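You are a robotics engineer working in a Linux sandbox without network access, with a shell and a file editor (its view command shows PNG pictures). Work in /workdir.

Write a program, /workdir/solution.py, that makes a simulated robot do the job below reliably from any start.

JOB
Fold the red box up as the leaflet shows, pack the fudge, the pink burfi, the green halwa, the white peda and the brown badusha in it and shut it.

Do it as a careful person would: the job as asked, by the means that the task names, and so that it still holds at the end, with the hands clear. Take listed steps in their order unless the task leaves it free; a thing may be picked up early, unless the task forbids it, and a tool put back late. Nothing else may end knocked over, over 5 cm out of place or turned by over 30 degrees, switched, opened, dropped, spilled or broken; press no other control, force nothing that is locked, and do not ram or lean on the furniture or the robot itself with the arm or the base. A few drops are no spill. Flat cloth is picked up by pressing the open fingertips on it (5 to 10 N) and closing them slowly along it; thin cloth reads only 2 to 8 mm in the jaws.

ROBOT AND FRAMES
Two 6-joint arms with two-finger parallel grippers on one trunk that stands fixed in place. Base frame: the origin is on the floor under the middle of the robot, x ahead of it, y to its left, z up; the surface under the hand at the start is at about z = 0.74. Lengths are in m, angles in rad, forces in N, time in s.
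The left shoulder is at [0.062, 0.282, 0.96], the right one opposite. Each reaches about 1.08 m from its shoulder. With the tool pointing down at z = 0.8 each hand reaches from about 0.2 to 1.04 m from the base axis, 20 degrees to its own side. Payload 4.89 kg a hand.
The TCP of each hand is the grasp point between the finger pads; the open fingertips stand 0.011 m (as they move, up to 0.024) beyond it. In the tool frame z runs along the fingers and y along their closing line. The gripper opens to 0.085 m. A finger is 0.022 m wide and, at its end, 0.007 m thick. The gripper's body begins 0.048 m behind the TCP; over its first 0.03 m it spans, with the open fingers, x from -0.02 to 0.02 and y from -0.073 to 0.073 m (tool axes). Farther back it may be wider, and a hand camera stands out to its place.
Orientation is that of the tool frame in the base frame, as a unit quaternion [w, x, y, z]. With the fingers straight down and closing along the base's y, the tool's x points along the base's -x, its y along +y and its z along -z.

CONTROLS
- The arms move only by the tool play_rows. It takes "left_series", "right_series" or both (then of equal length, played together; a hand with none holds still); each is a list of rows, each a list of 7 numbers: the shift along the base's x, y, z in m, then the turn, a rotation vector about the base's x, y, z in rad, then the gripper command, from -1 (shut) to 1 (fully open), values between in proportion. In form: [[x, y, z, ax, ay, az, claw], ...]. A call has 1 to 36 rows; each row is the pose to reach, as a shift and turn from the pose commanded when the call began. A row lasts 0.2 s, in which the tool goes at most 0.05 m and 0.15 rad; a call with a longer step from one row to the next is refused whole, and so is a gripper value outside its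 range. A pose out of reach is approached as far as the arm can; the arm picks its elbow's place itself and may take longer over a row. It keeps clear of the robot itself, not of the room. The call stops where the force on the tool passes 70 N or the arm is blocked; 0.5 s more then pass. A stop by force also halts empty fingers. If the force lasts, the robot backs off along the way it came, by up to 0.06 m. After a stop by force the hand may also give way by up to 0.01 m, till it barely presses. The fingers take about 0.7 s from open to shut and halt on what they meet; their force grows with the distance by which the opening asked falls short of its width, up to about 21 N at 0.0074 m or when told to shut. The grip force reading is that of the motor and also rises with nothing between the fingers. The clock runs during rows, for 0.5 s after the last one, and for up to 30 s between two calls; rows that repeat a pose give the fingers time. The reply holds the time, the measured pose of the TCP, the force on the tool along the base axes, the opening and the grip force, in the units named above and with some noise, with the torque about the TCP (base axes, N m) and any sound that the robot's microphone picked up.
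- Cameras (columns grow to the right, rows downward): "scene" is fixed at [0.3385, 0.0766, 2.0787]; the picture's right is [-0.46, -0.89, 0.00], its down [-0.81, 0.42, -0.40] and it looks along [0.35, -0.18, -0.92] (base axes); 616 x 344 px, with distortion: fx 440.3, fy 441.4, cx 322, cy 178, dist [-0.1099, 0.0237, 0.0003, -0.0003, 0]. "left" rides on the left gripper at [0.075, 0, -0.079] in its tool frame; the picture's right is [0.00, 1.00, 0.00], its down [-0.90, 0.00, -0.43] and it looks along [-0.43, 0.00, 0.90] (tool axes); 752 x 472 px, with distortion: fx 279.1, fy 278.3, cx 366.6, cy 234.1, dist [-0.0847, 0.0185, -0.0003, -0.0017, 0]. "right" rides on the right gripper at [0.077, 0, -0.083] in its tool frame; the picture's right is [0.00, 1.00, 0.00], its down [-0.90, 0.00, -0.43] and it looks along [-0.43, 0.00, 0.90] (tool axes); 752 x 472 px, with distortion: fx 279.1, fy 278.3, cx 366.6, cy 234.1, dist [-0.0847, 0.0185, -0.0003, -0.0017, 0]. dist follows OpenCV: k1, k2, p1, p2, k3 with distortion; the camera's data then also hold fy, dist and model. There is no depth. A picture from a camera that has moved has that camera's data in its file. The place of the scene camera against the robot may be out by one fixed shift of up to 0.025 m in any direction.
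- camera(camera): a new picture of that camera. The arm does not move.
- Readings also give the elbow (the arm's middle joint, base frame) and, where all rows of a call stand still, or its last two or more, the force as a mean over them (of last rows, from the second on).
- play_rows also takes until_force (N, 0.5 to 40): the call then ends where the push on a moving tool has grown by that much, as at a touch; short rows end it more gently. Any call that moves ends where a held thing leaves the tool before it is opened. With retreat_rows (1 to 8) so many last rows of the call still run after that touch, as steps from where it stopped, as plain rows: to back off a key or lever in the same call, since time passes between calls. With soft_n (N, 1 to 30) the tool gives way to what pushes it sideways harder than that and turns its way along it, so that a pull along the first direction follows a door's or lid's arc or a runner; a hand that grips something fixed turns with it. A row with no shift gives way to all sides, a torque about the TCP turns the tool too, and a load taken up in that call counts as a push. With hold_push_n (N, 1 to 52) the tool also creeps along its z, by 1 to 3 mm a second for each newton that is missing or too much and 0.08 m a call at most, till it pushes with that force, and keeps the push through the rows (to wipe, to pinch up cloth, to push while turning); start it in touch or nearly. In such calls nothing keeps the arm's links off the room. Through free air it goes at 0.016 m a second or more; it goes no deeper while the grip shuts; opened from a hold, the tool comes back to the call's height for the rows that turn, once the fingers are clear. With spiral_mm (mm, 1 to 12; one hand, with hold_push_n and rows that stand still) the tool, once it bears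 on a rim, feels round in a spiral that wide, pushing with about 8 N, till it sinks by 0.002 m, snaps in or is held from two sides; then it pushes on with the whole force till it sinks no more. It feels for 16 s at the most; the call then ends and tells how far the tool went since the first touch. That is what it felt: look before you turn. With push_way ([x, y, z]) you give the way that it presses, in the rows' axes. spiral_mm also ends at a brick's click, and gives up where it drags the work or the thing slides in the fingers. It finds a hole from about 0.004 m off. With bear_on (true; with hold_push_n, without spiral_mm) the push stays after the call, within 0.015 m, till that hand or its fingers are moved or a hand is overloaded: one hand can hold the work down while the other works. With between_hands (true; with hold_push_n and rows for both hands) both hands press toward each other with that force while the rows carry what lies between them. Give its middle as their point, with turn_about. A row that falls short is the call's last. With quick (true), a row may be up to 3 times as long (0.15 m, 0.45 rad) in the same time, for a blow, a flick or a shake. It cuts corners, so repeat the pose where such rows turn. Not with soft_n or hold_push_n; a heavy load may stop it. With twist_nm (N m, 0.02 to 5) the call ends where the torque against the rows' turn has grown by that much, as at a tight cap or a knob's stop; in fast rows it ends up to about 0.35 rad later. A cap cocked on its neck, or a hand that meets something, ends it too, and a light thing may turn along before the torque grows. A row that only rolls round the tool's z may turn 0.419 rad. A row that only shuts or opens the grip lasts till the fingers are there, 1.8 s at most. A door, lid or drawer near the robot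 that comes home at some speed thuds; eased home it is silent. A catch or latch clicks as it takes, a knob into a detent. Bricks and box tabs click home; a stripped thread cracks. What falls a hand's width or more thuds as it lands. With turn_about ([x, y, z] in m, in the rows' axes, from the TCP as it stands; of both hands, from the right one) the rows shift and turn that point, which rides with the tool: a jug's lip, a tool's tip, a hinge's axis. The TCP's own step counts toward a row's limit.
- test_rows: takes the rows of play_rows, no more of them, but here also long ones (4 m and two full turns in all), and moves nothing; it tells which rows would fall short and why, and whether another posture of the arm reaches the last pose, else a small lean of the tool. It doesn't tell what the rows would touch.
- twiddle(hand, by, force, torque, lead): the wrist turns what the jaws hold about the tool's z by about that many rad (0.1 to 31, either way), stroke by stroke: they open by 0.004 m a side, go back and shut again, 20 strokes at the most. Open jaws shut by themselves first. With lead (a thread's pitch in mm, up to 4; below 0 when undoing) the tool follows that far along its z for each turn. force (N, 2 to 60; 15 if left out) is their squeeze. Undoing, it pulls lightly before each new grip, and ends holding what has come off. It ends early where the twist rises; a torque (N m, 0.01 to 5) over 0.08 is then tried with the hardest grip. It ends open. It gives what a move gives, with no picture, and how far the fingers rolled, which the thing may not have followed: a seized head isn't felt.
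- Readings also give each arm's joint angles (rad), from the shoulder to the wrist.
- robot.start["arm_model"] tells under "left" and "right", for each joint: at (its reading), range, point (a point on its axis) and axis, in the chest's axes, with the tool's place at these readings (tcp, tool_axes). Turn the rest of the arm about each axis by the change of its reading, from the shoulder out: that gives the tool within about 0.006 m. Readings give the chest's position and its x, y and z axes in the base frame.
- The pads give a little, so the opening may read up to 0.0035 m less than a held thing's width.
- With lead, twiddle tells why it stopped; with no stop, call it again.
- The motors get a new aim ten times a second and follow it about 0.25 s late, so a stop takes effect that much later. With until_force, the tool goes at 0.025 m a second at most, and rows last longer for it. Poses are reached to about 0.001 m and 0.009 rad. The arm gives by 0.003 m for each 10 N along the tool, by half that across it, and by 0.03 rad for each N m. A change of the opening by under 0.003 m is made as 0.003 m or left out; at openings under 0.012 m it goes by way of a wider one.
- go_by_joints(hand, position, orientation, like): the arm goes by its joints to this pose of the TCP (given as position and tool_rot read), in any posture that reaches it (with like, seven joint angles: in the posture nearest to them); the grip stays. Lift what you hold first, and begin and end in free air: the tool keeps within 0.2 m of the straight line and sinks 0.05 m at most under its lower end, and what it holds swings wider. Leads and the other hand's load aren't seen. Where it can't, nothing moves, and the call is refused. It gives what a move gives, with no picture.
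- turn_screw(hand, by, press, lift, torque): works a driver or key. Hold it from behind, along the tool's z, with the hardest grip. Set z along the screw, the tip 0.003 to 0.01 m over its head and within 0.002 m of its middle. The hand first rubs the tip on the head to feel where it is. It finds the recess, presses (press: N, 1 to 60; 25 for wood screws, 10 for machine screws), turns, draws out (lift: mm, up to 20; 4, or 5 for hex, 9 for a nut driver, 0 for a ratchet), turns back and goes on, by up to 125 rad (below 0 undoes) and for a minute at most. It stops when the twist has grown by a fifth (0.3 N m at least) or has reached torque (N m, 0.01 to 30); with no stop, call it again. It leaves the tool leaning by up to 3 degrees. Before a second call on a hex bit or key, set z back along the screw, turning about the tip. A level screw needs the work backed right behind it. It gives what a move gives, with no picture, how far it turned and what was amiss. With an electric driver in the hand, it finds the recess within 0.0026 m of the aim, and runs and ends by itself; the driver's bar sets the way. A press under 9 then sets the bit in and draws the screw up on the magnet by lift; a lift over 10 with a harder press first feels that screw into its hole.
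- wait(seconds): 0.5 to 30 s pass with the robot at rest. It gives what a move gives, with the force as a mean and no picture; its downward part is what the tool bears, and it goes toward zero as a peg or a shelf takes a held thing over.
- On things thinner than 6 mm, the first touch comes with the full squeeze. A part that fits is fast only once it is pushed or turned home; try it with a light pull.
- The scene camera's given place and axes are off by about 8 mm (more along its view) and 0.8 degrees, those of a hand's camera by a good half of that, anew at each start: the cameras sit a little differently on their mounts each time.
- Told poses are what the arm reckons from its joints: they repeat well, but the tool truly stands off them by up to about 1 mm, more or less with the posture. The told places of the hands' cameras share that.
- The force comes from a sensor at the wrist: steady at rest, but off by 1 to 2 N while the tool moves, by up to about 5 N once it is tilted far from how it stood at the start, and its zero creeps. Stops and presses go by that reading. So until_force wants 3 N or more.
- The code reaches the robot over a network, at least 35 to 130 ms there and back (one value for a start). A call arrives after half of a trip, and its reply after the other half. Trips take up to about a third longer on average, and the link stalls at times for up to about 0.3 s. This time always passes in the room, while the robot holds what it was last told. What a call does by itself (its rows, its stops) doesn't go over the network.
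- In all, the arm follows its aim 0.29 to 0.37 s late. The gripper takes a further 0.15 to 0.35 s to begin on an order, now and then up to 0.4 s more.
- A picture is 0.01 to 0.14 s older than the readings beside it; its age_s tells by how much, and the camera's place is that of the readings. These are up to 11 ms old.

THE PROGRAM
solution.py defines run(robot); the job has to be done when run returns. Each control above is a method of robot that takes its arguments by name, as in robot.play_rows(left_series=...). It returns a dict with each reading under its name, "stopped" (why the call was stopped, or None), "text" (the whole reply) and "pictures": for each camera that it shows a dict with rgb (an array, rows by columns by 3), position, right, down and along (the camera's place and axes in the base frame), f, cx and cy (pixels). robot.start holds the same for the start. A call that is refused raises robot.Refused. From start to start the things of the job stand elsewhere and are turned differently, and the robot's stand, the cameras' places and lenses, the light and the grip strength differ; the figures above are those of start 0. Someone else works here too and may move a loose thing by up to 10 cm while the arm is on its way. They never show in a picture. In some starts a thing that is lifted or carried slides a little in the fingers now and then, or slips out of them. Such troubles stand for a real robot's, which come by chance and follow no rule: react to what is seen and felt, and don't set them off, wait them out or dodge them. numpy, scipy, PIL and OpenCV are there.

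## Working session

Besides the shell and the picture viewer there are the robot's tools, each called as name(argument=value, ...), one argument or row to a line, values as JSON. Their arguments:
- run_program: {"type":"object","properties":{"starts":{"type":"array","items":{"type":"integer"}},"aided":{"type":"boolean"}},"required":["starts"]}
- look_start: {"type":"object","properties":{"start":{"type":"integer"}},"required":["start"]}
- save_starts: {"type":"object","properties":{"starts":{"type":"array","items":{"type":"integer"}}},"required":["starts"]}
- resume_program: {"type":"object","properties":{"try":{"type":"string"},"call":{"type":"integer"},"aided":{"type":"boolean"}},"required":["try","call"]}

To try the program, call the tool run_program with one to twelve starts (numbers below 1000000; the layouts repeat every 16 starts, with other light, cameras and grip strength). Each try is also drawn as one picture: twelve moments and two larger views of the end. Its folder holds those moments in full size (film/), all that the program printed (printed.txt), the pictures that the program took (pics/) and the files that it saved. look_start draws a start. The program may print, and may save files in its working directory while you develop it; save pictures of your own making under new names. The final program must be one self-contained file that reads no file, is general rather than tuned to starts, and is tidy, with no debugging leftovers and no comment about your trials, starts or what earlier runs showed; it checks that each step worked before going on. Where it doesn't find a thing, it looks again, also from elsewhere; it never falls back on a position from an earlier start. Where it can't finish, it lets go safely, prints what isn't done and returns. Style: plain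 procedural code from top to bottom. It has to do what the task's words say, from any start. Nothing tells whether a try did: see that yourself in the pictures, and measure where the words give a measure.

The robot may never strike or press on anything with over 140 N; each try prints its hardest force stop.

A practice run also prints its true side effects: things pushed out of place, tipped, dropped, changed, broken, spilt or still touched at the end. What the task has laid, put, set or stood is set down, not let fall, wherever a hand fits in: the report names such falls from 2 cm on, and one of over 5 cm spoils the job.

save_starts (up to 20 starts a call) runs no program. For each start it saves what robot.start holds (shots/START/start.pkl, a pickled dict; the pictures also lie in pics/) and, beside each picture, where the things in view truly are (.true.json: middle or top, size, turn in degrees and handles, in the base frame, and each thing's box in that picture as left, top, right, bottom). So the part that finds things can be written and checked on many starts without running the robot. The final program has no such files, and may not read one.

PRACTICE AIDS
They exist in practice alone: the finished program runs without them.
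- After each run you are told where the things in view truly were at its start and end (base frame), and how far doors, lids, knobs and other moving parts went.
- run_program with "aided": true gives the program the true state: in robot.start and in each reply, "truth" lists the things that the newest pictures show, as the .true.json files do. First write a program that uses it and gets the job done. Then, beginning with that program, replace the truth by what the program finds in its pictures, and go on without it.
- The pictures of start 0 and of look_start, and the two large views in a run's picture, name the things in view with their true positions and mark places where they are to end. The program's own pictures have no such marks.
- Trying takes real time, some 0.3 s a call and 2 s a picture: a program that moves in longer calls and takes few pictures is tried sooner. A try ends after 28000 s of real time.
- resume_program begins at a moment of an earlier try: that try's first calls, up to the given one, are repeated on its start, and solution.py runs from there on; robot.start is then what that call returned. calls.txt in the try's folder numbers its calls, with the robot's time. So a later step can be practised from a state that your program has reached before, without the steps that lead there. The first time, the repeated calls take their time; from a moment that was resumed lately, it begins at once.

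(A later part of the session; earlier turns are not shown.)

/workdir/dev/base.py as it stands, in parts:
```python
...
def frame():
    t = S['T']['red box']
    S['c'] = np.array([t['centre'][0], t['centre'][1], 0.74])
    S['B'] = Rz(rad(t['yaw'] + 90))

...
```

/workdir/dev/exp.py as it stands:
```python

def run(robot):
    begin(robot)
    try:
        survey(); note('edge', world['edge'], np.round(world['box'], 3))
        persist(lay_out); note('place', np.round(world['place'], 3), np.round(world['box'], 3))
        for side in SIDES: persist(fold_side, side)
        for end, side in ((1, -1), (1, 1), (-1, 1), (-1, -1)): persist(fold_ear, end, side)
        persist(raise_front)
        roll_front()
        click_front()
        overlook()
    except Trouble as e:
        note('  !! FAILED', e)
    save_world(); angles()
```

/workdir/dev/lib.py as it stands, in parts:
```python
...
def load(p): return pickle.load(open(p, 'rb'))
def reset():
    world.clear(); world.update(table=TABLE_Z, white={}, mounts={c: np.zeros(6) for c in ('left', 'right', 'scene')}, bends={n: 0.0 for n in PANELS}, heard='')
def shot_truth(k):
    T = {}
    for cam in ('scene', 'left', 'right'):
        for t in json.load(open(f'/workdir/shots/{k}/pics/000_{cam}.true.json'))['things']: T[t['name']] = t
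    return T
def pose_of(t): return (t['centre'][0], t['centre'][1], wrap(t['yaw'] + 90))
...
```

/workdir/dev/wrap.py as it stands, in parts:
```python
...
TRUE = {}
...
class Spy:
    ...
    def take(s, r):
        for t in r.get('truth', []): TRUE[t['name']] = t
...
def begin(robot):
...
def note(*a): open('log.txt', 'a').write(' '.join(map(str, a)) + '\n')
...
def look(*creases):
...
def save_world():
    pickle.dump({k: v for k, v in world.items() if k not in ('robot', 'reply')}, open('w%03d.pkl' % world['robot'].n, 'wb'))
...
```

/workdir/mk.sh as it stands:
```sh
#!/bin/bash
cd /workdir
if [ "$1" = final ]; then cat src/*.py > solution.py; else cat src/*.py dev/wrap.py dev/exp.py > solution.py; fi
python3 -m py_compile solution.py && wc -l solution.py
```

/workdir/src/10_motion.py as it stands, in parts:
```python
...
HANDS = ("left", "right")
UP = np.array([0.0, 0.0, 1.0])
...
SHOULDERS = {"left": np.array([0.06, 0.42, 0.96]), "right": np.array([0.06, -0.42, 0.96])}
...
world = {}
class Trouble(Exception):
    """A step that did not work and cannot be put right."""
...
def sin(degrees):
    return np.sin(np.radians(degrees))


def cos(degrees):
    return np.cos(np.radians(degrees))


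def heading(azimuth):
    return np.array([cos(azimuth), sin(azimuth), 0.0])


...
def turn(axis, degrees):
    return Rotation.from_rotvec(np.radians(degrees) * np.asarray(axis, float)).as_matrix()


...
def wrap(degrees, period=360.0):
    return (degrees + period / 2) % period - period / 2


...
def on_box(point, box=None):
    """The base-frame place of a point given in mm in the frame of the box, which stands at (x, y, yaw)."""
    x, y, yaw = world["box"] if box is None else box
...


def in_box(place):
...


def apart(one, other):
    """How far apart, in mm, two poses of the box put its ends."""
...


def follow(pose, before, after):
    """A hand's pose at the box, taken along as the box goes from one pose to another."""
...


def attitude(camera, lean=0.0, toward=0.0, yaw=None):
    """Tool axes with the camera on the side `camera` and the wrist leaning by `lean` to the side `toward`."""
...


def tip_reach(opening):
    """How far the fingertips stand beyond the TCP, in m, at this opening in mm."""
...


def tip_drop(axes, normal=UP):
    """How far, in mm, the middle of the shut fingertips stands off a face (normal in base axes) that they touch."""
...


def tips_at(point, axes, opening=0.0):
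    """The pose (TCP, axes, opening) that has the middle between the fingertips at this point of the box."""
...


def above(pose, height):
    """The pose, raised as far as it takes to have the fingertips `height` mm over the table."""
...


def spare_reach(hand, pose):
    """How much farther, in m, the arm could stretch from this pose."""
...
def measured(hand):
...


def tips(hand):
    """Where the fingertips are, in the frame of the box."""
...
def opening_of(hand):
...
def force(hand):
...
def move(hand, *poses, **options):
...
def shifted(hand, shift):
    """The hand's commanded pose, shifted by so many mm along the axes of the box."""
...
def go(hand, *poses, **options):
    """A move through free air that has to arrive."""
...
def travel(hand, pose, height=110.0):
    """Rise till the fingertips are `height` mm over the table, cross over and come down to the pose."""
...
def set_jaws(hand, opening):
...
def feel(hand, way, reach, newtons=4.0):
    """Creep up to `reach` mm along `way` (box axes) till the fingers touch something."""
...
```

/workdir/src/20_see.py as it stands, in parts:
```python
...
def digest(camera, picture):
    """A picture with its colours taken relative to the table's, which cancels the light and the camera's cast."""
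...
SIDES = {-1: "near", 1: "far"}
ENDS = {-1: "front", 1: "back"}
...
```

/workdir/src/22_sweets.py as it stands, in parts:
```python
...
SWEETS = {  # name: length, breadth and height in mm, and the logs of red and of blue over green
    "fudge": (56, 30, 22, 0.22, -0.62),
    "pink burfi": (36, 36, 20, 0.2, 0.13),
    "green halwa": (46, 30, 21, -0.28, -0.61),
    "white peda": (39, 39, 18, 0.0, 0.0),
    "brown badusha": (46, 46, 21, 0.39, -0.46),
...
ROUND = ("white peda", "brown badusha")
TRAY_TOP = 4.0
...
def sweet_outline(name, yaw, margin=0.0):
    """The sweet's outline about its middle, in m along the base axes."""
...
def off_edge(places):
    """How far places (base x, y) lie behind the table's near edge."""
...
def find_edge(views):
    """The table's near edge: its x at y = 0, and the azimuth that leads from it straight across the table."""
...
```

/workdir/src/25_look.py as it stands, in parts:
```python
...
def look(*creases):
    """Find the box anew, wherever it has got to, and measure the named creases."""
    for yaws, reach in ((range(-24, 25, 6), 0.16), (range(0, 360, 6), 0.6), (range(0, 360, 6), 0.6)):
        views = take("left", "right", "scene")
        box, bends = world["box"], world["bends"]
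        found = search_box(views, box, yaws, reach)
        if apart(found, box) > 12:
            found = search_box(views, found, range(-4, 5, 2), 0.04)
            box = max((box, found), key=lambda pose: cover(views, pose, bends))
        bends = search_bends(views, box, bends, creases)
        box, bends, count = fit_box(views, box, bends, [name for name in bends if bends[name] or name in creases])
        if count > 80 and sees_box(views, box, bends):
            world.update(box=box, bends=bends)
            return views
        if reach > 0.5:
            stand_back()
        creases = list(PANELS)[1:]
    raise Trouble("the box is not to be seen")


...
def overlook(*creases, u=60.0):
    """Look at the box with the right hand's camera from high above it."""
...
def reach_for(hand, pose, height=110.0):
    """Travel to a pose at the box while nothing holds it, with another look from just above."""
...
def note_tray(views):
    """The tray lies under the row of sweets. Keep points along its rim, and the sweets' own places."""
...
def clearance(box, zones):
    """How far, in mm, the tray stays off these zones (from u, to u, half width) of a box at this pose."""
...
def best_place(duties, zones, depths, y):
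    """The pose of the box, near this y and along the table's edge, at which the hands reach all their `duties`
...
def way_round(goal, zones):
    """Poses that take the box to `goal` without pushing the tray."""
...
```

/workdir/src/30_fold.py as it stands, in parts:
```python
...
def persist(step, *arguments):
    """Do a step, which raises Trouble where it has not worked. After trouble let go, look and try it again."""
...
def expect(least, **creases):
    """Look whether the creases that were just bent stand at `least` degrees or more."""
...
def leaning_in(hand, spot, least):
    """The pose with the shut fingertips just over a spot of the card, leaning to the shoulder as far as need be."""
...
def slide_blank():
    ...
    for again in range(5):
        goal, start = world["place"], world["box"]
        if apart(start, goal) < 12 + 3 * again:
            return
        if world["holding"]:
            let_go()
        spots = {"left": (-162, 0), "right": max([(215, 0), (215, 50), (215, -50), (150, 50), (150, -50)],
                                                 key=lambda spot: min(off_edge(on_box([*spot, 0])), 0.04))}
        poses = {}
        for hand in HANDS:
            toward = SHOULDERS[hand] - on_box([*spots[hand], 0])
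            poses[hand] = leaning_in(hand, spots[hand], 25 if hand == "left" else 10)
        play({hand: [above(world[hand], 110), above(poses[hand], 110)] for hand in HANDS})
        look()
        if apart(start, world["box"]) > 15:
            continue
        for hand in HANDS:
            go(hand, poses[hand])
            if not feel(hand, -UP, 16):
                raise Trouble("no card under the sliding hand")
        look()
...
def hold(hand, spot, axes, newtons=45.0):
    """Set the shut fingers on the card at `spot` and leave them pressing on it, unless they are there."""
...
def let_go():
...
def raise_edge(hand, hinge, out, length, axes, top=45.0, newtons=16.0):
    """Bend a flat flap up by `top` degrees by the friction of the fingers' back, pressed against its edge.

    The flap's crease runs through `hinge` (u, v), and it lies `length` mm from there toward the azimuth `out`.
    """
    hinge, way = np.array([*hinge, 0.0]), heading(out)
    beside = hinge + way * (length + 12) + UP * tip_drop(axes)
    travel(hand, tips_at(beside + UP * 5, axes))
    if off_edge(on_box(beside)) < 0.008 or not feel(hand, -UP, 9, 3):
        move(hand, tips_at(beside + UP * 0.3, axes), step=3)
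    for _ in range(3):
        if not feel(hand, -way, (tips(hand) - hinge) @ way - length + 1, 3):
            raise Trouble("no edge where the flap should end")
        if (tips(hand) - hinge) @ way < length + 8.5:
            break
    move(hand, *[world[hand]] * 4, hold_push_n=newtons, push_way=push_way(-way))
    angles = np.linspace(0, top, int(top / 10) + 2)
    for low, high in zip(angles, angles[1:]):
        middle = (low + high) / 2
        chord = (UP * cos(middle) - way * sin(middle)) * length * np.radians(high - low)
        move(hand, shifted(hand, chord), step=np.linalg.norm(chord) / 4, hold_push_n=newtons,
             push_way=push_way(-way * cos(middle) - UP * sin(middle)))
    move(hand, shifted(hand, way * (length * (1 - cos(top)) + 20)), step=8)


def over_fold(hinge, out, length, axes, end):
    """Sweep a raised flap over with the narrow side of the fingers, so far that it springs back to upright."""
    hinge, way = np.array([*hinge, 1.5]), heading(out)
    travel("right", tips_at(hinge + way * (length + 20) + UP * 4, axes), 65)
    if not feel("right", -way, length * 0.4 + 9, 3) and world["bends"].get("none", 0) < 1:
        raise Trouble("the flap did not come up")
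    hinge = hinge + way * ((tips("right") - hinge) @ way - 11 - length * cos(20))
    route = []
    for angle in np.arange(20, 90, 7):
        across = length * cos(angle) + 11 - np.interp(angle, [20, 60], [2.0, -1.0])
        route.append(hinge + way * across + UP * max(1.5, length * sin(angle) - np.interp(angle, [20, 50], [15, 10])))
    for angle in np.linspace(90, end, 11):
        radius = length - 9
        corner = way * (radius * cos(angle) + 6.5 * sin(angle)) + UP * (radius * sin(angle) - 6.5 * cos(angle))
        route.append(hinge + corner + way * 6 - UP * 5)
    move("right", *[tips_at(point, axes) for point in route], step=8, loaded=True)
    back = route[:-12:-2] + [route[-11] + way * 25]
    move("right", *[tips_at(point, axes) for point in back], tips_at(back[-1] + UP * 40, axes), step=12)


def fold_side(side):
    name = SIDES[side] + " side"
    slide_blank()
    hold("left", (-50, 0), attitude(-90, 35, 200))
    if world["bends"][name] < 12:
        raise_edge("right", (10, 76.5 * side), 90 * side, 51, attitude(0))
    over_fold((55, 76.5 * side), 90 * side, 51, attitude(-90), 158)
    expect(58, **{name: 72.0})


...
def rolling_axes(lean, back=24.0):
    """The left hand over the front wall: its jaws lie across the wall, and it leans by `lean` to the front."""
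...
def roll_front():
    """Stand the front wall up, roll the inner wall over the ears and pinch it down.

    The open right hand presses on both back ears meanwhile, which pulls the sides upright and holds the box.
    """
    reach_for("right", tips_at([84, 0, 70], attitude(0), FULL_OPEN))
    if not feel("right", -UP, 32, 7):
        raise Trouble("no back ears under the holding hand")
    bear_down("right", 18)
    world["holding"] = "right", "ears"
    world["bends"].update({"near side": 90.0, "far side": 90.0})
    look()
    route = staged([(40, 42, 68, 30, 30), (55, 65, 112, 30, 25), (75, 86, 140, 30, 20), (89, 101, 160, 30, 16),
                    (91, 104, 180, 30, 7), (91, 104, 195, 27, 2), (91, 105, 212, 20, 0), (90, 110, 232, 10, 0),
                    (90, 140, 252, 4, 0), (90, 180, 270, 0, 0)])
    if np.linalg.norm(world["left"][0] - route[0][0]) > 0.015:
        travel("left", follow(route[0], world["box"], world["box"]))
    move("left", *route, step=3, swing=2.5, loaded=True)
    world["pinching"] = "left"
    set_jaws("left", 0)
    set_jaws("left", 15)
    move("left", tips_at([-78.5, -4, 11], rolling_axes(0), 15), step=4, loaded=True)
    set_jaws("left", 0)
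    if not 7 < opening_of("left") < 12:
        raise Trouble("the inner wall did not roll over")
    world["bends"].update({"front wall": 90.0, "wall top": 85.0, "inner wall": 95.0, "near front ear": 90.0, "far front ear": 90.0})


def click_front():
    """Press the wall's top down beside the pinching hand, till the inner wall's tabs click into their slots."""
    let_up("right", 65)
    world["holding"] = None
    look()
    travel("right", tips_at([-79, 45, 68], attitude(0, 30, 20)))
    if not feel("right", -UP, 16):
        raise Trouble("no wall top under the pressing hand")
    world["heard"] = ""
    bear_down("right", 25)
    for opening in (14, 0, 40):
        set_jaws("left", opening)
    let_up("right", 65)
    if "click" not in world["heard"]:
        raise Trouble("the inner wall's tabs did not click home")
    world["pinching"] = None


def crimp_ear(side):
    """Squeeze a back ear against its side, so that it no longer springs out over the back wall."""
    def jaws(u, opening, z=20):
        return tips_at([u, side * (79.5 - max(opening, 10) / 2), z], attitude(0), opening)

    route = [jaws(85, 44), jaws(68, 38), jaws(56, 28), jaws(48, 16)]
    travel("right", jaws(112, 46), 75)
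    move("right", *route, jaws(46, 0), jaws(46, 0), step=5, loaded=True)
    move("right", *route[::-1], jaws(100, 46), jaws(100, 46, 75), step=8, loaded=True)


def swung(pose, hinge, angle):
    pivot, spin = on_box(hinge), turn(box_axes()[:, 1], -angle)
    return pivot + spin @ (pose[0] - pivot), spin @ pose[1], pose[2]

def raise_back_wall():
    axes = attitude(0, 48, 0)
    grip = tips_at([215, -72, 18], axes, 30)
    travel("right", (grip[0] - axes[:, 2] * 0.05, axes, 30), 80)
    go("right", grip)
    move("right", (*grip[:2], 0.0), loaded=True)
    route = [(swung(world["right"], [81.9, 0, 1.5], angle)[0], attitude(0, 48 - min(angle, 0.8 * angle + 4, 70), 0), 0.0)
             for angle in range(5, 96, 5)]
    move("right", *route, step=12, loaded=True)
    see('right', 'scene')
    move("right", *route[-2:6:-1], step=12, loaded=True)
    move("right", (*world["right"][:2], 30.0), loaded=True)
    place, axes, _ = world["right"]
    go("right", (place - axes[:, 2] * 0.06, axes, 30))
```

```bash
cd /workdir; ./lg s 042; grep LOOK runs/042_start7/log.txt | cut -c3-120; echo; grep LOOK runs/042_start8/log.txt | cut -c3-120 | tail -22
```

```text
== /workdir/runs/042_start7
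edge (np.float64(0.6600000000000001), np.float64(2.0)) [  0.783  -0.026 -99.801]
place [  0.793  -0.235 -88.   ] [  0.795  -0.235 -88.309]
  !! TROUBLE the flap did not come up
  !! TROUBLE the flap did not come up
261 t422 set_jaws<click_front l(-78.4 -5.0 18.9) F(-0.0 -0.7 -2.2) w40.5 g0.0 box=(-1 0 2 y-1 t0) IW=98 WT=81 LS=89 RS=89 heard: click, click
{'RBE': 81, 'RS': 89, 'BW': 0, 'RW': 0, 'RFE': 90, 'LID': 0, 'FW': 90, 'LBE': 79, 'LS': 89, 'IW': 98, 'FLAP': 0, 'WT': 81, 'LW': 0, 'LFE': 90}
== /workdir/runs/042_start8
edge (np.float64(0.5), np.float64(-0.5)) [   0.655   -0.116 -109.424]
place [  0.653  -0.19  -90.5  ] [  0.654  -0.194 -91.643]
207 t330 set_jaws<click_front l(-78.3 -4.0 13.2) F(-0.6 1.0 0.5) w40.0 g0.0 IW=95 WT=85 LS=89 RS=89 heard: click, click
{'RS': 89, 'BW': 0, 'RBE': 80, 'FW': 90, 'RFE': 90, 'LS': 89, 'WT': 84, 'IW': 95, 'LBE': 78, 'LW': 0, 'LID': 0, 'RW': 0, 'FLAP': 0, 'LFE': 90}
LOOK n630 s0.003 err(2.3 1.6 y-0.2) 
LOOK n384 s0.003 err(1.9 2.1 y-0.4) 
LOOK n634 s0.002 err(2.4 0.6 y0.4) 
LOOK n623 s0.002 err(2.6 0.8 y0.4) 
LOOK n357 s0.006 err(1.8 0.8 y0.3) 
LOOK n622 s0.003 err(2.3 0.6 y0.2) 
LOOK n400 s0.005 err(-0.3 0.2 y-0.5) 
LOOK n587 s0.010 err(2.4 0.7 y0.2) 
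LOOK n598 s0.010 err(-0.7 0.0 y0.3) 
LOOK n519 s0.007 err(-0.9 2.0 y0.1) 
LOOK n752 s0.015 err(-0.5 0.8 y0.2) 
LOOK n685 s0.016 err(-0.2 0.6 y0.2) 
LOOK n586 s0.010 err(-0.6 1.6 y-0.0) 
LOOK n759 s0.015 err(-0.8 0.6 y0.0) 
LOOK n678 s0.016 err(-0.3 0.3 y-0.0) 
LOOK n544 s0.010 err(-0.7 1.2 y-0.2) 
LOOK n462 s0.021 err(-0.4 0.8 y0.4) RS 72/76 RFE 0/-15 RBE 0/-15 
LOOK n375 s0.024 err(-0.8 0.5 y0.6) LS 73/75 RFE 0/-15 RBE 0/-15 LFE 0/-11 LBE 0/-11 
LOOK n381 s0.033 err(-0.9 0.7 y0.5) RFE 0/-15 RBE 83/81 LFE 0/-11 LBE 0/-11 
LOOK n418 s0.020 err(-1.0 0.4 y0.6) RFE 0/-15 LFE 0/-11 LBE 76/79 
LOOK n582 s0.021 err(-0.7 0.1 y0.3) RFE 0/-15 LFE 0/-11 
LOOK n465 s0.021 err(-0.6 0.3 y0.3) RFE 0/-15 LFE 0/-11 
LOOK n482 s0.019 err(-0.6 0.2 y0.3) RFE 0/-15 LFE 78/79 
LOOK n596 s0.020 err(-0.8 0.4 y0.0) RFE 0/-15 
LOOK n461 s0.016 err(-0.6 0.2 y0.1) RFE 0/-15 RBE 71/81 
LOOK n461 s0.012 err(-0.7 0.3 y0.1) RFE 80/79 RBE 69/81 
LOOK n324 s0.017 err(-1.1 -0.4 y-0.7) 
LOOK n322 s0.012 err(-1.4 0.1 y-0.7) 
LOOK n436 s0.020 err(-0.7 -0.3 y0.6) FW 55/41 IW 0/28 
LOOK n380 s0.014 err(-0.6 -2.1 y0.6) RFE 90/79 RBE 93/81 
LOOK n321 s0.013 err(-1.1 0.4 y0.2) RBE 101/81 
LOOK n221 s0.014 err(0.1 0.1 y-0.6) WT 90/57 IW 97/122 RBE 109/81 
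LOOK n394 s0.020 err(-0.9 0.6 y-0.3) RBE 108/81 

LOOK n491 s0.003 err(4.2 2.2 y-0.4) 
LOOK n185 s0.013 err(0.5 3.1 y-1.9) 
LOOK n568 s0.007 err(6.0 2.2 y-0.3) 
LOOK n540 s0.008 err(-0.3 1.4 y-0.4) 
LOOK n506 s0.008 err(-1.0 1.7 y-0.5) 
LOOK n466 s0.022 err(-0.8 1.4 y-0.4) RS 72/76 RFE 0/-16 RBE 0/-16 
LOOK n353 s0.022 err(-0.1 1.5 y-0.4) LS 72/75 RFE 0/-16 RBE 0/-16 LFE 0/-11 LBE 0/-11 
LOOK n352 s0.020 err(-0.4 1.4 y-0.4) RFE 0/-16 RBE 86/81 LFE 0/-11 LBE 0/-11 
LOOK n374 s0.018 err(-0.5 1.1 y-0.3) RFE 0/-16 LFE 0/-11 LBE 76/79 
LOOK n529 s0.016 err(-0.7 1.1 y0.5) RFE 0/-16 LFE 0/-11 
LOOK n429 s0.019 err(-0.6 0.6 y0.5) RFE 0/-16 LFE 0/-11 
LOOK n463 s0.018 err(-0.5 0.8 y0.5) RFE 0/-16 LFE 77/79 
LOOK n543 s0.015 err(-0.3 0.9 y0.3) RFE 0/-16 
LOOK n420 s0.010 err(-0.2 0.8 y0.4) RFE 0/-16 
LOOK n437 s0.006 err(-0.2 0.7 y0.4) RFE 75/80 
LOOK n308 s0.012 err(-0.1 0.4 y-0.4) RBE 72/81 
LOOK n259 s0.010 err(-1.1 -0.7 y-0.6) LFE 70/79 
LOOK n392 s0.019 err(-0.3 0.4 y0.0) FW 56/43 IW 0/25 RBE 90/81 
LOOK n379 s0.009 err(0.1 -1.0 y-0.2) RFE 88/80 RBE 93/81 
LOOK n278 s0.009 err(0.1 0.3 y-0.6) RBE 100/80 
LOOK n243 s0.007 err(-0.3 0.9 y0.0) WT 82/58 IW 95/122 RBE 108/80 
LOOK n310 s0.014 err(-0.7 1.4 y0.3) RBE 108/80 LFE 81/90 
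```

```bash
cd /workdir && grep -n "TROUBLE" runs/042_start7/log.txt; grep -v "^[0-9]* t0" runs/042_start7/log.txt | grep -v LOOK | sed -n '1,62p' | cut -c1-140 | sed 's/STOP [0-9]* (right hand)://; s/STOP [0-9]* (left hand)://'
```

```text
51:  !! TROUBLE the flap did not come up
74:  !! TROUBLE the flap did not come up
1 t1 stand_back<stand_back 
2 t4 stand_back<stand_back 
edge (np.float64(0.6600000000000001), np.float64(2.0)) [  0.783  -0.026 -99.801]
6 t8 slide_blank<lay_out l(-162.1 -0.2 113.0) F(0.2 -0.7 -1.6) r(214.8 -0.1 110.8) F(-0.7 0.4 -0.3) box=(3 1 1 y-0 t0) 
10 t10 slide_blank<lay_out l(-162.4 0.8 13.9) F(1.1 0.1 -1.7) box=(2 2 1 y-0 t0) 
11 t12 feel<slide_blank l(-162.4 0.6 7.8) F(0.1 -0.3 -0.7) box=(2 2 2 y-0 t0)  touch
12 t14 slide_blank<lay_out r(214.7 0.0 11.2) F(-0.0 0.1 0.0) 
13 t16 feel<slide_blank r(214.9 0.5 4.6) F(-0.5 0.3 1.1)  touch
17 t24 slide_blank<lay_out l(41.4 16.0 7.2) F(-4.5 -1.1 6.6) r(412.3 89.5 4.4) F(-2.0 -1.2 6.5) box=(184 47 2 y10 t0) 
18 t26 slide_blank<lay_out l(43.6 15.3 112.7) F(1.5 0.3 -2.3) r(413.2 90.0 111.6) F(-0.6 0.2 -0.4) box=(185 46 2 y11 t0) 
22 t28 slide_blank<lay_out l(-162.5 -0.0 111.9) F(1.1 -0.0 -1.3) r(214.9 0.3 110.4) F(0.2 0.2 0.0) box=(2 1 2 y0 t0) 
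26 t29 slide_blank<lay_out l(-162.1 0.4 13.1) F(0.1 0.2 -1.1) box=(3 1 2 y0 t0) 
27 t32 feel<slide_blank l(-161.9 0.7 7.5) F(0.4 -0.1 0.6)  touch
28 t33 slide_blank<lay_out r(215.5 0.5 11.2) F(-0.3 0.3 -0.1) 
29 t35 feel<slide_blank r(215.5 0.5 4.8) F(0.2 0.7 1.1)  touch
33 t37 slide_blank<lay_out l(-144.1 -4.2 6.8) F(-2.5 -0.4 7.3) r(233.2 3.0 4.6) F(-3.5 -0.5 6.0) box=(18 1 2 y1 t0) 
34 t39 slide_blank<lay_out l(-142.6 -4.8 111.9) F(1.3 -0.1 -1.0) r(234.0 2.2 110.9) F(-0.2 0.0 -0.8) box=(19 -0 2 y1 t0) 
38 t43 calibrate<lay_out l(-215.1 -0.2 170.4) F(0.3 0.4 -0.8) r(330.0 0.4 180.0) F(-0.7 0.2 -0.1) box=(2 1 2 y0 t0) 
42 t47 calibrate<lay_out l(-150.6 50.4 170.5) F(0.4 0.1 -0.4) r(90.6 70.2 179.8) F(-0.3 -0.1 -0.4) box=(-0 0 2 y-1 t0) 
place [  0.793  -0.235 -88.   ] [  0.795  -0.235 -88.309]
46 t50 reach_for<hold l(-50.3 -0.4 115.3) F(1.1 1.0 -0.3) box=(-1 0 2 y0 t0) 
50 t52 travel<reach_for l(-50.6 -0.2 14.8) F(1.1 0.5 -0.3) 
51 t53 travel<reach_for l(-49.7 0.3 13.2) F(1.4 0.4 -0.1) 
52 t56 feel<hold l(-49.6 0.3 7.2) F(1.8 0.2 2.0) box=(-1 1 1 y0 t0)  touch
53 t57 bear_down<hold l(-49.7 0.3 5.4) F(-4.0 -9.4 44.8) 
54 t59 bear_down<hold l(-49.8 0.3 5.5) F(-1.0 -1.1 45.5) 
58 t64 travel<raise_edge r(10.4 -139.3 5.5) F(-0.3 0.2 0.4) box=(-1 2 1 y0 t0) 
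59 t65 raise_edge<fold_side r(10.2 -139.5 1.1) F(-0.1 0.1 0.4) 
60 t68 feel<raise_edge r(10.8 -131.2 2.1) F(0.0 1.5 2.5)  touch
61 t69 raise_edge<fold_side r(10.4 -122.4 3.0) F(-0.3 -3.8 6.5) 
62 t70 raise_edge<fold_side r(10.8 -112.1 8.0) F(-0.2 -0.3 -0.4) 
63 t72 raise_edge<fold_side r(10.1 -95.3 12.6) F(-0.1 -0.5 -0.2) 
64 t74 raise_edge<fold_side r(10.4 -79.9 14.7) F(-0.1 -0.5 -0.1) 
65 t75 raise_edge<fold_side r(10.7 -63.5 14.6) F(-0.0 -0.1 0.1) 
66 t77 raise_edge<fold_side r(10.9 -47.9 11.8) F(0.4 0.2 -0.1) 
67 t78 raise_edge<fold_side r(10.7 -82.8 11.1) F(-0.1 0.8 0.5) 
68 t82 travel<over_fold r(55.5 -147.4 4.4) F(-0.8 0.4 0.5) 
69 t87 feel<over_fold r(54.7 -117.8 4.9) F(-0.1 -0.1 0.0) 
  !! TROUBLE the flap did not come up
70 t91 stand_back<stand_back l(-50.7 -0.8 216.9) F(1.2 0.6 -1.0) r(55.2 -117.8 238.8) F(-0.3 -0.1 -0.3) box=(-2 -0 2 y0 t0) 
71 t93 stand_back<stand_back l(-404.7 19.2 356.1) F(-0.5 -0.1 0.2) r(32.6 -55.6 356.3) F(0.0 0.2 -0.1) 
75 t97 reach_for<hold l(-50.4 0.0 114.7) F(1.0 0.4 0.0) box=(-0 1 2 y0 t0) 
79 t99 travel<reach_for l(-50.1 0.3 14.2) F(1.0 1.1 -0.5) 
80 t101 feel<hold l(-50.3 0.4 7.4) F(2.5 0.6 1.5) box=(-0 1 1 y0 t0)  touch
81 t103 bear_down<hold l(-50.2 0.3 5.4) F(-4.7 -8.5 43.1) 
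82 t105 bear_down<hold l(-50.3 0.2 5.5) F(-1.5 -2.0 45.0) 
86 t110 travel<raise_edge r(9.8 -140.1 5.3) F(-0.1 0.0 0.5) box=(-1 2 1 y-0 t0) 
87 t111 raise_edge<fold_side r(10.1 -140.0 1.1) F(-0.3 0.3 0.8) 
88 t114 feel<raise_edge r(10.2 -131.1 2.2) F(0.3 1.2 2.5)  touch
89 t115 raise_edge<fold_side r(9.4 -122.4 3.0) F(0.1 -4.1 6.7) 
90 t117 raise_edge<fold_side r(9.9 -111.0 7.8) F(-0.3 -0.2 -0.1) 
91 t118 raise_edge<fold_side r(9.3 -95.1 12.7) F(-0.2 -0.3 -0.1) 
92 t120 raise_edge<fold_side r(9.6 -79.2 15.0) F(-0.2 0.0 0.0) 
93 t121 raise_edge<fold_side r(9.6 -64.0 14.9) F(-0.3 0.0 0.2) 
94 t123 raise_edge<fold_side r(9.4 -48.3 11.7) F(0.2 -0.3 0.0) 
95 t125 raise_edge<fold_side r(9.5 -82.8 11.5) F(-0.3 0.8 0.1) 
96 t128 travel<over_fold r(55.3 -147.5 5.3) F(0.1 -0.2 0.3) 
97 t133 feel<over_fold r(55.4 -117.6 5.4) F(0.2 -0.2 0.3) 
  !! TROUBLE the flap did not come up
98 t137 stand_back<stand_back l(-51.6 -1.3 217.0) F(0.5 0.4 -0.5) r(55.9 -117.5 239.5) F(0.4 -0.0 -1.1) box=(-2 -0 2 y-0 t0) 
99 t140 stand_back<stand_back l(-403.6 22.0 355.8) F(-0.1 -1.4 -0.1) r(34.9 -54.0 355.0) F(0.2 0.2 -0.1) 
103 t143 reach_for<hold l(-50.4 -0.3 114.0) F(1.3 0.7 -1.1) box=(-1 1 2 y0 t0) 
```

```bash
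cd /workdir && python3 - <<'E'
s=open('src/30_fold.py').read()
a=s.index('    beside = hinge + way * (length + 12)'); b=s.index('def over_fold')
s=s[:a]+'''    beside = hinge + way * (length + 10) + UP * tip_drop(axes)
    travel(hand, tips_at(beside + UP * 6, axes))
    if not feel(hand, -UP, 9, 3):
        move(hand, tips_at(beside - UP, axes), step=3)
    feel(hand, -way, 9, 3)
    move(hand, *[world[hand]] * 4, hold_push_n=newtons, push_way=push_way(-way))
    angles = np.linspace(0, top, int(top / 10) + 2)
    for low, high in zip(angles, angles[1:]):
        if np.linalg.norm(force(hand)) < 0.5 * newtons:
            break
        middle = (low + high) / 2
        chord = (UP * cos(middle) - way * sin(middle)) * length * np.radians(high - low)
        move(hand, shifted(hand, chord), step=np.linalg.norm(chord) / 4, hold_push_n=newtons,
             push_way=push_way(-way * cos(middle) - UP * sin(middle)))
    move(hand, shifted(hand, way * (length * (1 - cos(top)) + 20)), step=8)


'''+s[b:]
s=s.replace('''def over_fold(hinge, out, length, axes, end):''','''def over_fold(name, hinge, out, length, axes, end):''')
s=s.replace('''    if not feel("right", -way, length * 0.4 + 9, 3) and world["bends"].get("none", 0) < 1:
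        raise Trouble("the flap did not come up")
    hinge = hinge + way * ((tips("right") - hinge) @ way - 11 - length * cos(20))
''','''    if world["bends"][name] < 30:
        world["bends"][name] = 20.0
        if not feel("right", -way, length * 0.3 + 9, 3):
            raise Trouble(f"the {name} did not come up")
        hinge = hinge + way * ((tips("right") - hinge) @ way - 11 - length * cos(20))
''')
s=s.replace('''    over_fold((55, 76.5 * side), 90 * side, 51, attitude(-90), 158)
''','''    over_fold(name, (55, 76.5 * side), 90 * side, 51, attitude(-90), 158)
    world["bends"].update({f"{SIDES[side]} {end} ear": -13.0 for end in ENDS.values()})
''')
s=s.replace('''        poses = {}
        for hand in HANDS:
            toward = SHOULDERS[hand] - on_box([*spots[hand], 0])
            poses[hand] = leaning_in(hand, spots[hand], 25 if hand == "left" else 10)
''','''        poses = {"left": leaning_in("left", spots["left"], 25), "right": leaning_in("right", spots["right"], 10)}
''')
s=s.replace('''    world["pinching"] = None


def crimp_ear''','''    set_jaws("left", 0)


def pinch_front():
    """Take hold of the finished front wall with the left hand, unless it holds it."""
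    if not world["pinching"]:
        let_go()
        reach_for("left", tips_at([-78.5, 0, 14], rolling_axes(0), 30))
        set_jaws("left", 0)
        world["pinching"] = "left"
        look()
    if not 7 < opening_of("left") < 12 or abs(tips("left")[0] + 78.5) > 6:
        raise Trouble("the left hand has missed the front wall")


BOX = [(-85, 85, 80), (85, 330, 115)]


def drag_box():
    """Draw the box to its working place by its front wall, unless it stands there."""
    for _ in range(3):
        if apart(world["box"], world["place"]) < 20:
            return
        pinch_front()
        move("left", *[follow(world["left"], world["box"], box) for box in way_round(world["place"], BOX)],
             step=12, swing=2, loaded=True)
        world["box"] = world["place"]
        look()
    raise Trouble("the box does not come to its working place")


def bring_over():
    """Bring the box to where the left hand reaches its lid, and can pack it."""
    duties = [("left", tips_at([165, 0, 110], attitude(-90, 25, 220))), ("left", tips_at([0, 45, 70], attitude(-90, 20, -90))),
              ("right", tips_at([240, 135, 110], attitude(-90, 12, 0))), ("right", tips_at([46, 75, 75], attitude(0)))]
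    views = overlook(u=200)
    note_tray(views)
    world["place"] = best_place(duties, [(-115, 85, 110), (85, 360, 145)], np.arange(0.145, 0.08, -0.01), -0.05)
    drag_box()


def hold_lid():
    drag_box()
    lean = 20 if spare_reach("left", tips_at([165, 0, 110], attitude(-90, 20, 220))) > 0.025 else 27
    hold("left", (165, 0), attitude(-90, lean, 220))


def fold_wing(side):
    name = SIDES[side] + " wing"
    hold_lid()
    if world["bends"][name] < 12:
        raise_edge("right", (235, 72 * side), 90 * side, 42.5, attitude(0, 10, 0))
    over_fold(name, (240, 72 * side), 90 * side, 42, attitude(-90, 12, 0), 178)
    expect(82, **{name: 91.0})


def fold_flap():
    """The flap is bent only half way: its spring against the front wall is what keeps the lid shut."""
    hold_lid()
    if world["bends"]["flap"] < 12:
        raise_edge("right", (285, 0), 0, 42.5, attitude(-90))
    over_fold("flap", (285, 0), 0, 42.5, attitude(0), 100)
    expect(38, flap=52.0)


def crimp_ear''')
a=s.index('def raise_back_wall')
s=s[:a]+'''def raise_back_wall():
    """Swing the lid up by its near wing till the back wall stands against the ears, so that its crease takes a set."""
    drag_box()
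    pinch_front()
    for side in SIDES:
        crimp_ear(side)
        world["bends"][SIDES[side] + " back ear"] = 93.0
    axes = attitude(0, 48, 0)
    grip = tips_at([215, -72, 18], axes, 30)
    travel("right", (grip[0] - axes[:, 2] * 0.05, axes, 30), 80)
    go("right", grip)
    set_jaws("right", 0)
    if not 1.5 < opening_of("right") < 5:
        raise Trouble("the right hand has missed the lid's wing")
    route = [(swung(world["right"], [81.9, 0, 1.5], angle)[0], attitude(0, 48 - min(angle, 0.7 * angle + 4), 0), 0.0)
             for angle in range(5, 91, 5)]
    move("right", *route, step=12, loaded=True)
    move("right", *route[-2:9:-1], step=12, loaded=True)
    set_jaws("right", 30)
    go("right", above(world["right"], 200), tips_at([300, -40, 240], attitude(-90)))
    world["bends"].update({"back wall": 33.0, "lid": 1.0})
    let_go()
    look("back wall", "lid")
    if world["bends"]["back wall"] < 20:
        raise Trouble("the back wall did not come up")
'''
open('src/30_fold.py','w').write(s)
s=open('src/25_look.py').read()
s=s.replace('''            world.update(box=box, bends=bends)
''','''            world["box"] = box
            world["bends"].update({name: bends[name] for name in creases})
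''')
open('src/25_look.py','w').write(s)
E
cat > src/40_pack.py <<'E'


# ---------------------------------------------------------------- packing

SLOTS = {  # name: u and v in the box, the azimuth of the hand's camera there, and how far the hand may lean that way
    "fudge": (1, -2, -90, 36),
    "pink burfi": (52, 0, 180, 26),
    "green halwa": (-47, 0, 180, 8),
    "white peda": (2, -43, -90, 10),
    "brown badusha": (2, 42, -90, 26),
}
FLOOR = 3.0


def sweet_pose(name, place, camera, lean, opening):
    """The pose that has the jaws round a sweet that lies on `place`. `camera` is an azimuth of the base frame."""
    axes = attitude(camera, lean, camera, 0)
    middle = place + UP * (SWEETS[name][2] / 2 + lean / 15) / 1000
    return middle - axes[:, 2] * (tip_reach(SWEETS[name][0]) - 0.005), axes, SWEETS[name][0] + opening


def lying_at(name):
    x, y, _ = world["sweets"][name]
    return np.array([x, y, world["table"] + TRAY_TOP / 1000])


def plan_grip(name):
    """The camera's azimuth and the lean with which the left hand takes this sweet, clear of its neighbours."""
    yaw, length = world["sweets"][name][2], SWEETS[name][0]
    u, v, side, most = SLOTS[name]
    others = np.vstack([sweet_outline(other, pose[2]) + lying_at(other) for other, pose in world["sweets"].items()
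                        if other != name])

    def cost(choice):
        camera, lean = choice
        across, along, _ = np.abs((others - lying_at(name)) @ turn(UP, camera)).T * 1000
        room = np.maximum(across - 11 - lean / 4, along - length / 2 - 18).min()
        poses = [above(sweet_pose(name, lying_at(name), camera, lean, 0), 45),
                 above(sweet_pose(name, on_box([u, v, FLOOR]), world["box"][2] + side, min(lean, most), 0), 70)]
        shoulder = SHOULDERS["left"] - lying_at(name)
        twist = abs(wrap(camera - np.degrees(np.arctan2(shoulder[1], shoulder[0]))))
        return (sum(max(0, 18 - spare_reach("left", pose) * 1000) for pose in poses) * 5 + max(0, 12 - room) * 5
                + lean * 0.5 + max(0, lean - most) + twist * 0.1 + max(0, twist - 130) * 10)

    pitch = 15 if name in ROUND else 90 if length == SWEETS[name][1] else 180
    return min(((camera, lean) for camera in yaw + 90 + np.arange(0, 360, pitch) for lean in range(0, 37, 2)), key=cost)


def holds_sweet():
    return world["reply"]["left_finger_force"] > 1.2


def pick_sweet(name):
    """Look at the sweet from just above it, and take it with a grip too light to dent it. Returns the hand's lean."""
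    for _ in range(4):
        start = lying_at(name)
        camera, lean = plan_grip(name)
        hover = sweet_pose(name, start + heading(camera) * 0.0 + UP * 0.045, camera, lean, 12)
        move("left", above(world["left"], 75), above(hover, 75), hover)
        if find_sweets(take("left", "scene"), [name]):
            raise Trouble(f"the {name} is not to be seen")
        if np.linalg.norm(lying_at(name) - start) < 0.012:
            break
    else:
        raise Trouble(f"the {name} does not lie still")
    camera, lean = plan_grip(name)
    grip = sweet_pose(name, lying_at(name), camera, lean, 12)
    go("left", above(grip, 34))
    if move("left", grip, step=5, until_force=4) and np.linalg.norm(measured("left")[0] - grip[0]) > 0.004:
        raise Trouble(f"the fingers met something beside the {name}")
    set_jaws("left", SWEETS[name][0] - 2)
    if not holds_sweet():
        raise Trouble(f"the fingers have missed the {name}")
    return lean


def pack_sweet(name):
    """Carry a sweet low over the table, lift it over the wall and set it down in its place in the box."""
    drag_box()
    let_go()
    lean = pick_sweet(name)
    u, v, side, most = SLOTS[name]
    target = sweet_pose(name, on_box([u, v, FLOOR + 2]), world["box"][2] + side, min(lean, most), -2)
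    low, high = above(world["left"], 42), above(target, 72)
    parts = [part for part in np.linspace(0, 1, 21)
             if np.abs(in_box(low[0] + low[1][:, 2] * 0.02 + (high[0] - low[0]) * part)[:2]).max() > 165]
    outside = low[0] + (high[0] - low[0]) * [1, 1, 0] * max(parts, default=0), *low[1:]
    start = world["box"]
    if not move("left", low, outside, above(outside, 72), high, step=20, loaded=True) and holds_sweet():
        look()
        if apart(start, world["box"]) > 15:
            raise Trouble("the box was moved")
        target = follow(target, start, world["box"])
        move("left", above(target, 60), above(target, 22), step=10, loaded=True)
    if not holds_sweet():
        raise Trouble(f"the {name} slipped out of the fingers")
    move("left", target, step=1.2, until_force=3)
    set_jaws("left", SWEETS[name][0] + 6)
    go("left", above(world["left"], 75), step=15)
    world["sweets"][name] = (*on_box([u, v, 0])[:2], world["box"][2] + side + 90)
    if find_sweets(take("left", "right", "scene"), [name]) or not packed(name):
        raise Trouble(f"the {name} is not in the box")


def packed(name):
    return np.abs(in_box(lying_at(name))[:2]).max() < 60
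E
cat > dev/resume.py <<'E'
import sys,glob,pickle,numpy as np
# resume.py RUN [n] -> dev/state.py with the world as saved after call n (default: last)
d=glob.glob('/workdir/runs/'+sys.argv[1])[0]
f=sorted(glob.glob(d+'/w*.pkl'))[-1] if len(sys.argv)<3 else d+'/w%03d.pkl'%int(sys.argv[2])
open('/workdir/dev/state.py','w').write('\nSTATE = %r\n' % pickle.dumps(pickle.load(open(f,'rb'))))
print(f, open(d+'/calls.txt').read().strip().split('\n')[-1][:80])
E
cat >> dev/wrap.py <<'E'
def restore(robot):
    begin(robot); world.update(pickle.loads(STATE))
_find_sweets = find_sweets
def find_sweets(views, names, *a):
    r = _find_sweets(views, names, *a); line = '  SWEET '
    for n in names:
        p, t = world['sweets'][n], TRUE.get(n)
        if n in r: line += n + ' NONE '
        elif t: line += '%s err(%.1f %.1f y%.0f) at(%.0f %.0f %.0f t%.0f) ' % (n[-5:], (p[0] - t['centre'][0]) * 1000, (p[1] - t['centre'][1]) * 1000, 0 if n in ROUND else wrap(p[2] - t['yaw'], 90), *in_box(t['centre']), t['tilt'])
    note(line); save_world(); return r
E
sed -i 's#cat src/\*.py dev/wrap.py dev/exp.py#cat src/*.py dev/wrap.py dev/state.py dev/exp.py#' mk.sh
cat > v/t6.py <<'E'
exec(open('/workdir/dev/lib.py').read())
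for k in range(16):
    reset(); s = load(f'/workdir/shots/{k}/start.pkl'); T = shot_truth(k)
    views = [digest(c, s['pictures'][c]) for c in ('left', 'right', 'scene')]
    world['box']=pose_of(T['red box']); world['edge']=find_edge(views); ok=note_tray(views); t0=time.time()
    duties = [("left", tips_at([165, 0, 110], attitude(-90, 25, 220))), ("left", tips_at([0, 45, 70], attitude(-90, 20, -90))),
              ("right", tips_at([240, 135, 110], attitude(-90, 12, 0))), ("right", tips_at([46, 75, 75], attitude(0)))]
    Z=[(-115, 85, 110), (85, 360, 145)]
    p = best_place(duties, Z, np.arange(0.145, 0.08, -0.01), -0.05)
    line='%d %s d%.3f %s c%.0f'%(k, np.array(p), off_edge(p[:2]), [round(spare_reach(h,follow(q,world['box'],p))*1000) for h,q in duties], clearance(p,Z))
    world['box']=p
    for n in SWEETS:
        c,l=plan_grip(n); u,v,side,most=SLOTS[n]
        line+=' | %d %d (%d %d)'%(wrap(c),l,1000*spare_reach('left',above(sweet_pose(n,lying_at(n),c,l,0),45)),1000*spare_reach('left',above(sweet_pose(n,on_box([u,v,3]),p[2]+side,min(l,most),0),70)))
        world['sweets'][n]=(*on_box([u,v,0])[:2],p[2]+side+90)
    print(line)
E
python3 dev/resume.py 042_start8; python3 v/t6.py
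```

```text
/workdir/runs/042_start8/w212.pkl 212 335.7 s camera
0 [  0.74  -0.11 -91.  ] d0.145 [49, 88, 99, 118] c10 | -169 0 (99 51) | 155 0 (57 18) | -131 12 (17 99) | 165 16 (25 119) | 165 28 (17 105)
1 [   0.76   -0.17 -104.5 ] d0.145 [23, 45, 155, 139] c5 | 153 36 (0 129) | 155 26 (24 32) | 161 10 (18 37) | 150 0 (27 40) | 150 14 (146 21)
2 [  0.68  -0.2  -95.5 ] d0.145 [30, 73, 176, 207] c-2 | -134 0 (131 37) | -144 6 (135 21) | -129 0 (101 66) | -165 0 (84 68) | 165 6 (84 25)
3 [  0.75  -0.05 -90.  ] d0.145 [85, 121, 85, 90] c-0 | 160 0 (224 82) | 153 0 (167 51) | 149 0 (110 107) | 150 0 (52 115) | 165 10 (25 84)
4 [  0.73  -0.05 -94.  ] d0.145 [107, 138, 126, 113] c50 | 135 0 (120 98) | 134 0 (64 69) | 137 2 (20 125) | 150 14 (20 172) | 165 26 (22 156)
5 [  0.73  -0.05 -91.5 ] d0.145 [103, 138, 114, 111] c4 | 74 4 (-81 116) | 175 10 (18 96) | -136 0 (31 124) | 165 0 (87 133) | 165 0 (145 62)
6 [  0.71  -0.05 -93.  ] d0.145 [116, 150, 135, 126] c66 | -131 0 (98 111) | -145 0 (75 80) | -140 0 (35 134) | -165 6 (25 168) | -180 14 (25 127)
7 [  0.8   -0.05 -88.  ] d0.145 [40, 75, 21, 37] c125 | -152 0 (119 37) | -161 6 (100 23) | -155 0 (20 62) | -165 12 (22 108) | -180 22 (23 80)
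8 [  0.64  -0.05 -91.  ] d0.145 [164, 207, 198, 190] c80 | 116 0 (302 169) | 150 0 (275 135) | 135 0 (248 197) | 135 0 (209 200) | 165 0 (183 134)
9 [  0.66  -0.05 -96.  ] d0.145 [163, 197, 209, 183] c52 | 149 0 (167 157) | 145 0 (112 127) | 153 0 (55 180) | 150 8 (25 222) | 165 14 (23 174)
10 [  0.74  -0.1  -85.5 ] d0.145 [51, 97, 72, 108] c7 | -166 26 (22 143) | -179 10 (18 58) | -159 0 (24 92) | 165 0 (64 91) | 150 0 (111 28)
11 [  0.64  -0.05 -88.5 ] d0.145 [161, 207, 186, 189] c148 | 163 0 (281 170) | 157 0 (220 135) | 162 0 (163 199) | 165 0 (104 200) | 165 0 (53 136)
12 [  0.8   -0.05 -90.  ] d0.145 [48, 81, 38, 45] c17 | -117 0 (87 42) | -121 2 (108 17) | -121 0 (130 66) | -165 0 (139 76) | 165 4 (176 21)
13 [  0.71  -0.17 -94.5 ] d0.145 [33, 73, 145, 169] c6 | -143 0 (28 37) | 85 6 (67 21) | -143 0 (95 64) | -180 0 (119 68) | 150 6 (178 24)
14 [  0.75  -0.11 -91.5 ] d0.145 [42, 80, 90, 108] c1 | 81 0 (136 43) | 87 4 (164 22) | 78 0 (161 69) | 105 0 (171 75) | 165 4 (187 22)
15 [  0.74  -0.08 -85.  ] d0.145 [57, 103, 65, 99] c2 | -111 0 (58 68) | -109 0 (64 32) | 79 0 (56 97) | 150 0 (139 97) | -180 0 (46 34)
```

```bash
cd /workdir && python3 - <<'E'
s=open('src/40_pack.py').read()
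s=s.replace('''        hover = sweet_pose(name, start + heading(camera) * 0.0 + UP * 0.045, camera, lean, 12)
''','''        hover = sweet_pose(name, start + UP * 0.045, camera, lean, 12)
''').replace('''        if np.linalg.norm(lying_at(name) - start) < 0.012:
            break
    else:
        raise Trouble(f"the {name} does not lie still")
    camera, lean = plan_grip(name)
''','''        before, (camera, lean) = camera, plan_grip(name)
        if np.linalg.norm(lying_at(name) - start) < 0.012 and abs(wrap(camera - before)) < 35:
            break
    else:
        raise Trouble(f"the {name} does not lie still")
''')
open('src/40_pack.py','w').write(s)
E
cat > dev/exp.py <<'E'

def run(robot):
    restore(robot)
    world['bends'].update({'near back ear': 78.0, 'far back ear': 78.0})
    try:
        persist(bring_over); note('place', np.round(world['place'], 3), np.round(world['box'], 3))
        for side in SIDES: persist(fold_wing, side)
        persist(fold_flap)
        persist(raise_back_wall)
        for name in SWEETS: persist(pack_sweet, name)
    except Trouble as e:
        note('  !! FAILED', e)
    save_world(); angles()
E
./mk.sh
```

```text
1352 solution.py
```

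resume_program(
  try="042_start8",
  call=212,
  aided=true,
)

```text
start 8: the program ran to its end; ended at 649 s after 197 calls; force stops 0; side effects: none; picture: runs/043_start8/film.png
truly, at the start (base frame, m): red box middle [0.656, -0.122, 0.741], turned 161.0 degrees; fudge middle [0.68, 0.396, 0.755], turned -152.0 degrees; red box inside top [0.656, -0.123, 0.743], turned 161.0 degrees; pink burfi middle [0.709, 0.347, 0.754], turned -159.0 degrees; green halwa middle [0.727, 0.294, 0.754], turned -153.0 degrees; white peda middle [0.755, 0.246, 0.753], turned -155.0 degrees; brown badusha middle [0.773, 0.192, 0.754], turned -155.0 degrees; red box right side middle [0.56, -0.088, 0.741], turned to -0.0 degrees (shut 90.0, open 0.0); steel sweet tray middle [0.73, 0.294, 0.745], turned -155.0 degrees; red box back wall middle [0.621, -0.223, 0.741], turned to -0.0 degrees (shut 90.0, open 0.0); red box right back ear middle [0.525, -0.189, 0.741], turned to 0.0 degrees (shut 90.0, open 0.0); red box front wall middle [0.692, -0.02, 0.741], turned to -0.0 degrees (shut 90.0, open 0.0); red box right front ear middle [0.596, 0.014, 0.741], turned to -0.0 degrees (shut 90.0, open 0.0); red box left side middle [0.753, -0.156, 0.741], turned to -0.0 degrees (shut 90.0, open 0.0); red box wall top middle [0.702, 0.007, 0.741], turned to -0.0 degrees (shut 90.0, open 0.0); red box inner wall middle [0.711, 0.034, 0.741], turned to 0.0 degrees (shut 90.0, open 0.0)
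truly, at the end (base frame, m): red box middle [0.644, -0.053, 0.741], turned 180.0 degrees; fudge middle [0.642, -0.056, 0.754], turned -91.0 degrees; red box inside top [0.644, -0.055, 0.743], turned 180.0 degrees; pink burfi middle [0.644, -0.107, 0.753], turned 180.0 degrees; green halwa middle [0.644, -0.005, 0.753], turned -180.0 degrees; white peda middle [0.602, -0.057, 0.752], turned -112.0 degrees; brown badusha middle [0.687, -0.058, 0.753], turned -140.0 degrees; red box left side middle [0.721, -0.054, 0.767], turned to 88.8 degrees (shut 90.0, open 0.0); red box wall top middle [0.644, 0.025, 0.793], turned to 79.4 degrees (shut 90.0, open 0.0); red box left back ear middle [0.692, -0.135, 0.768], turned to 83.7 degrees (shut 90.0, open 0.0); red box left front ear middle [0.692, 0.025, 0.768], turned to 89.6 degrees (shut 90.0, open 0.0); red box inner wall middle [0.644, 0.022, 0.769], turned to 99.6 degrees (shut 90.0, open 0.0); red box front wall middle [0.644, 0.029, 0.767], turned to 89.5 degrees (shut 90.0, open 0.0); red box back wall middle [0.643, -0.156, 0.755], turned to 33.0 degrees (shut 90.0, open 0.0); red box right back ear middle [0.595, -0.13, 0.767], turned to 91.2 degrees (shut 90.0, open 0.0); red box right side middle [0.567, -0.052, 0.767], turned to 89.8 degrees (shut 90.0, open 0.0)
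truly, parts that move: red box right side turns from 90 (shut) to 0 (open) degrees: -0 at the start, -0 to 147.9 on the way, 89.8 at the end; red box back wall turns from 90 (shut) to 0 (open) degrees: -0 at the start, -1.3 to 33 on the way, 33 at the end; red box right back ear turns from 90 (shut) to 0 (open) degrees: 0 at the start, -28.3 to 172 on the way, 91.2 at the end; red box front wall turns from 90 (shut) to 0 (open) degrees: -0 at the start, -0.1 to 91.5 on the way, 89.5 at the end; red box right front ear turns from 90 (shut) to 0 (open) degrees: -0 at the start, -28.3 to 155.7 on the way, 89.6 at the end; red box left side turns from 90 (shut) to 0 (open) degrees: -0 at the start, -0 to 145.8 on the way, 88.8 at the end; red box wall top turns from 90 (shut) to 0 (open) degrees: -0 at the start, -0.1 to 85.3 on the way, 79.4 at the end; red box inner wall turns from 90 (shut) to 0 (open) degrees: 0 at the start, 0 to 129.6 on the way, 99.6 at the end
{'IW': 100, 'FW': 90, 'WT': 79, 'RFE': 90, 'LFE': 90, 'RS': 90, 'LS': 89, 'RBE': 91, 'LBE': 84, 'LID': 0, 'BW': 33, 'RW': 90, 'LW': 90, 'FLAP': 51}
```

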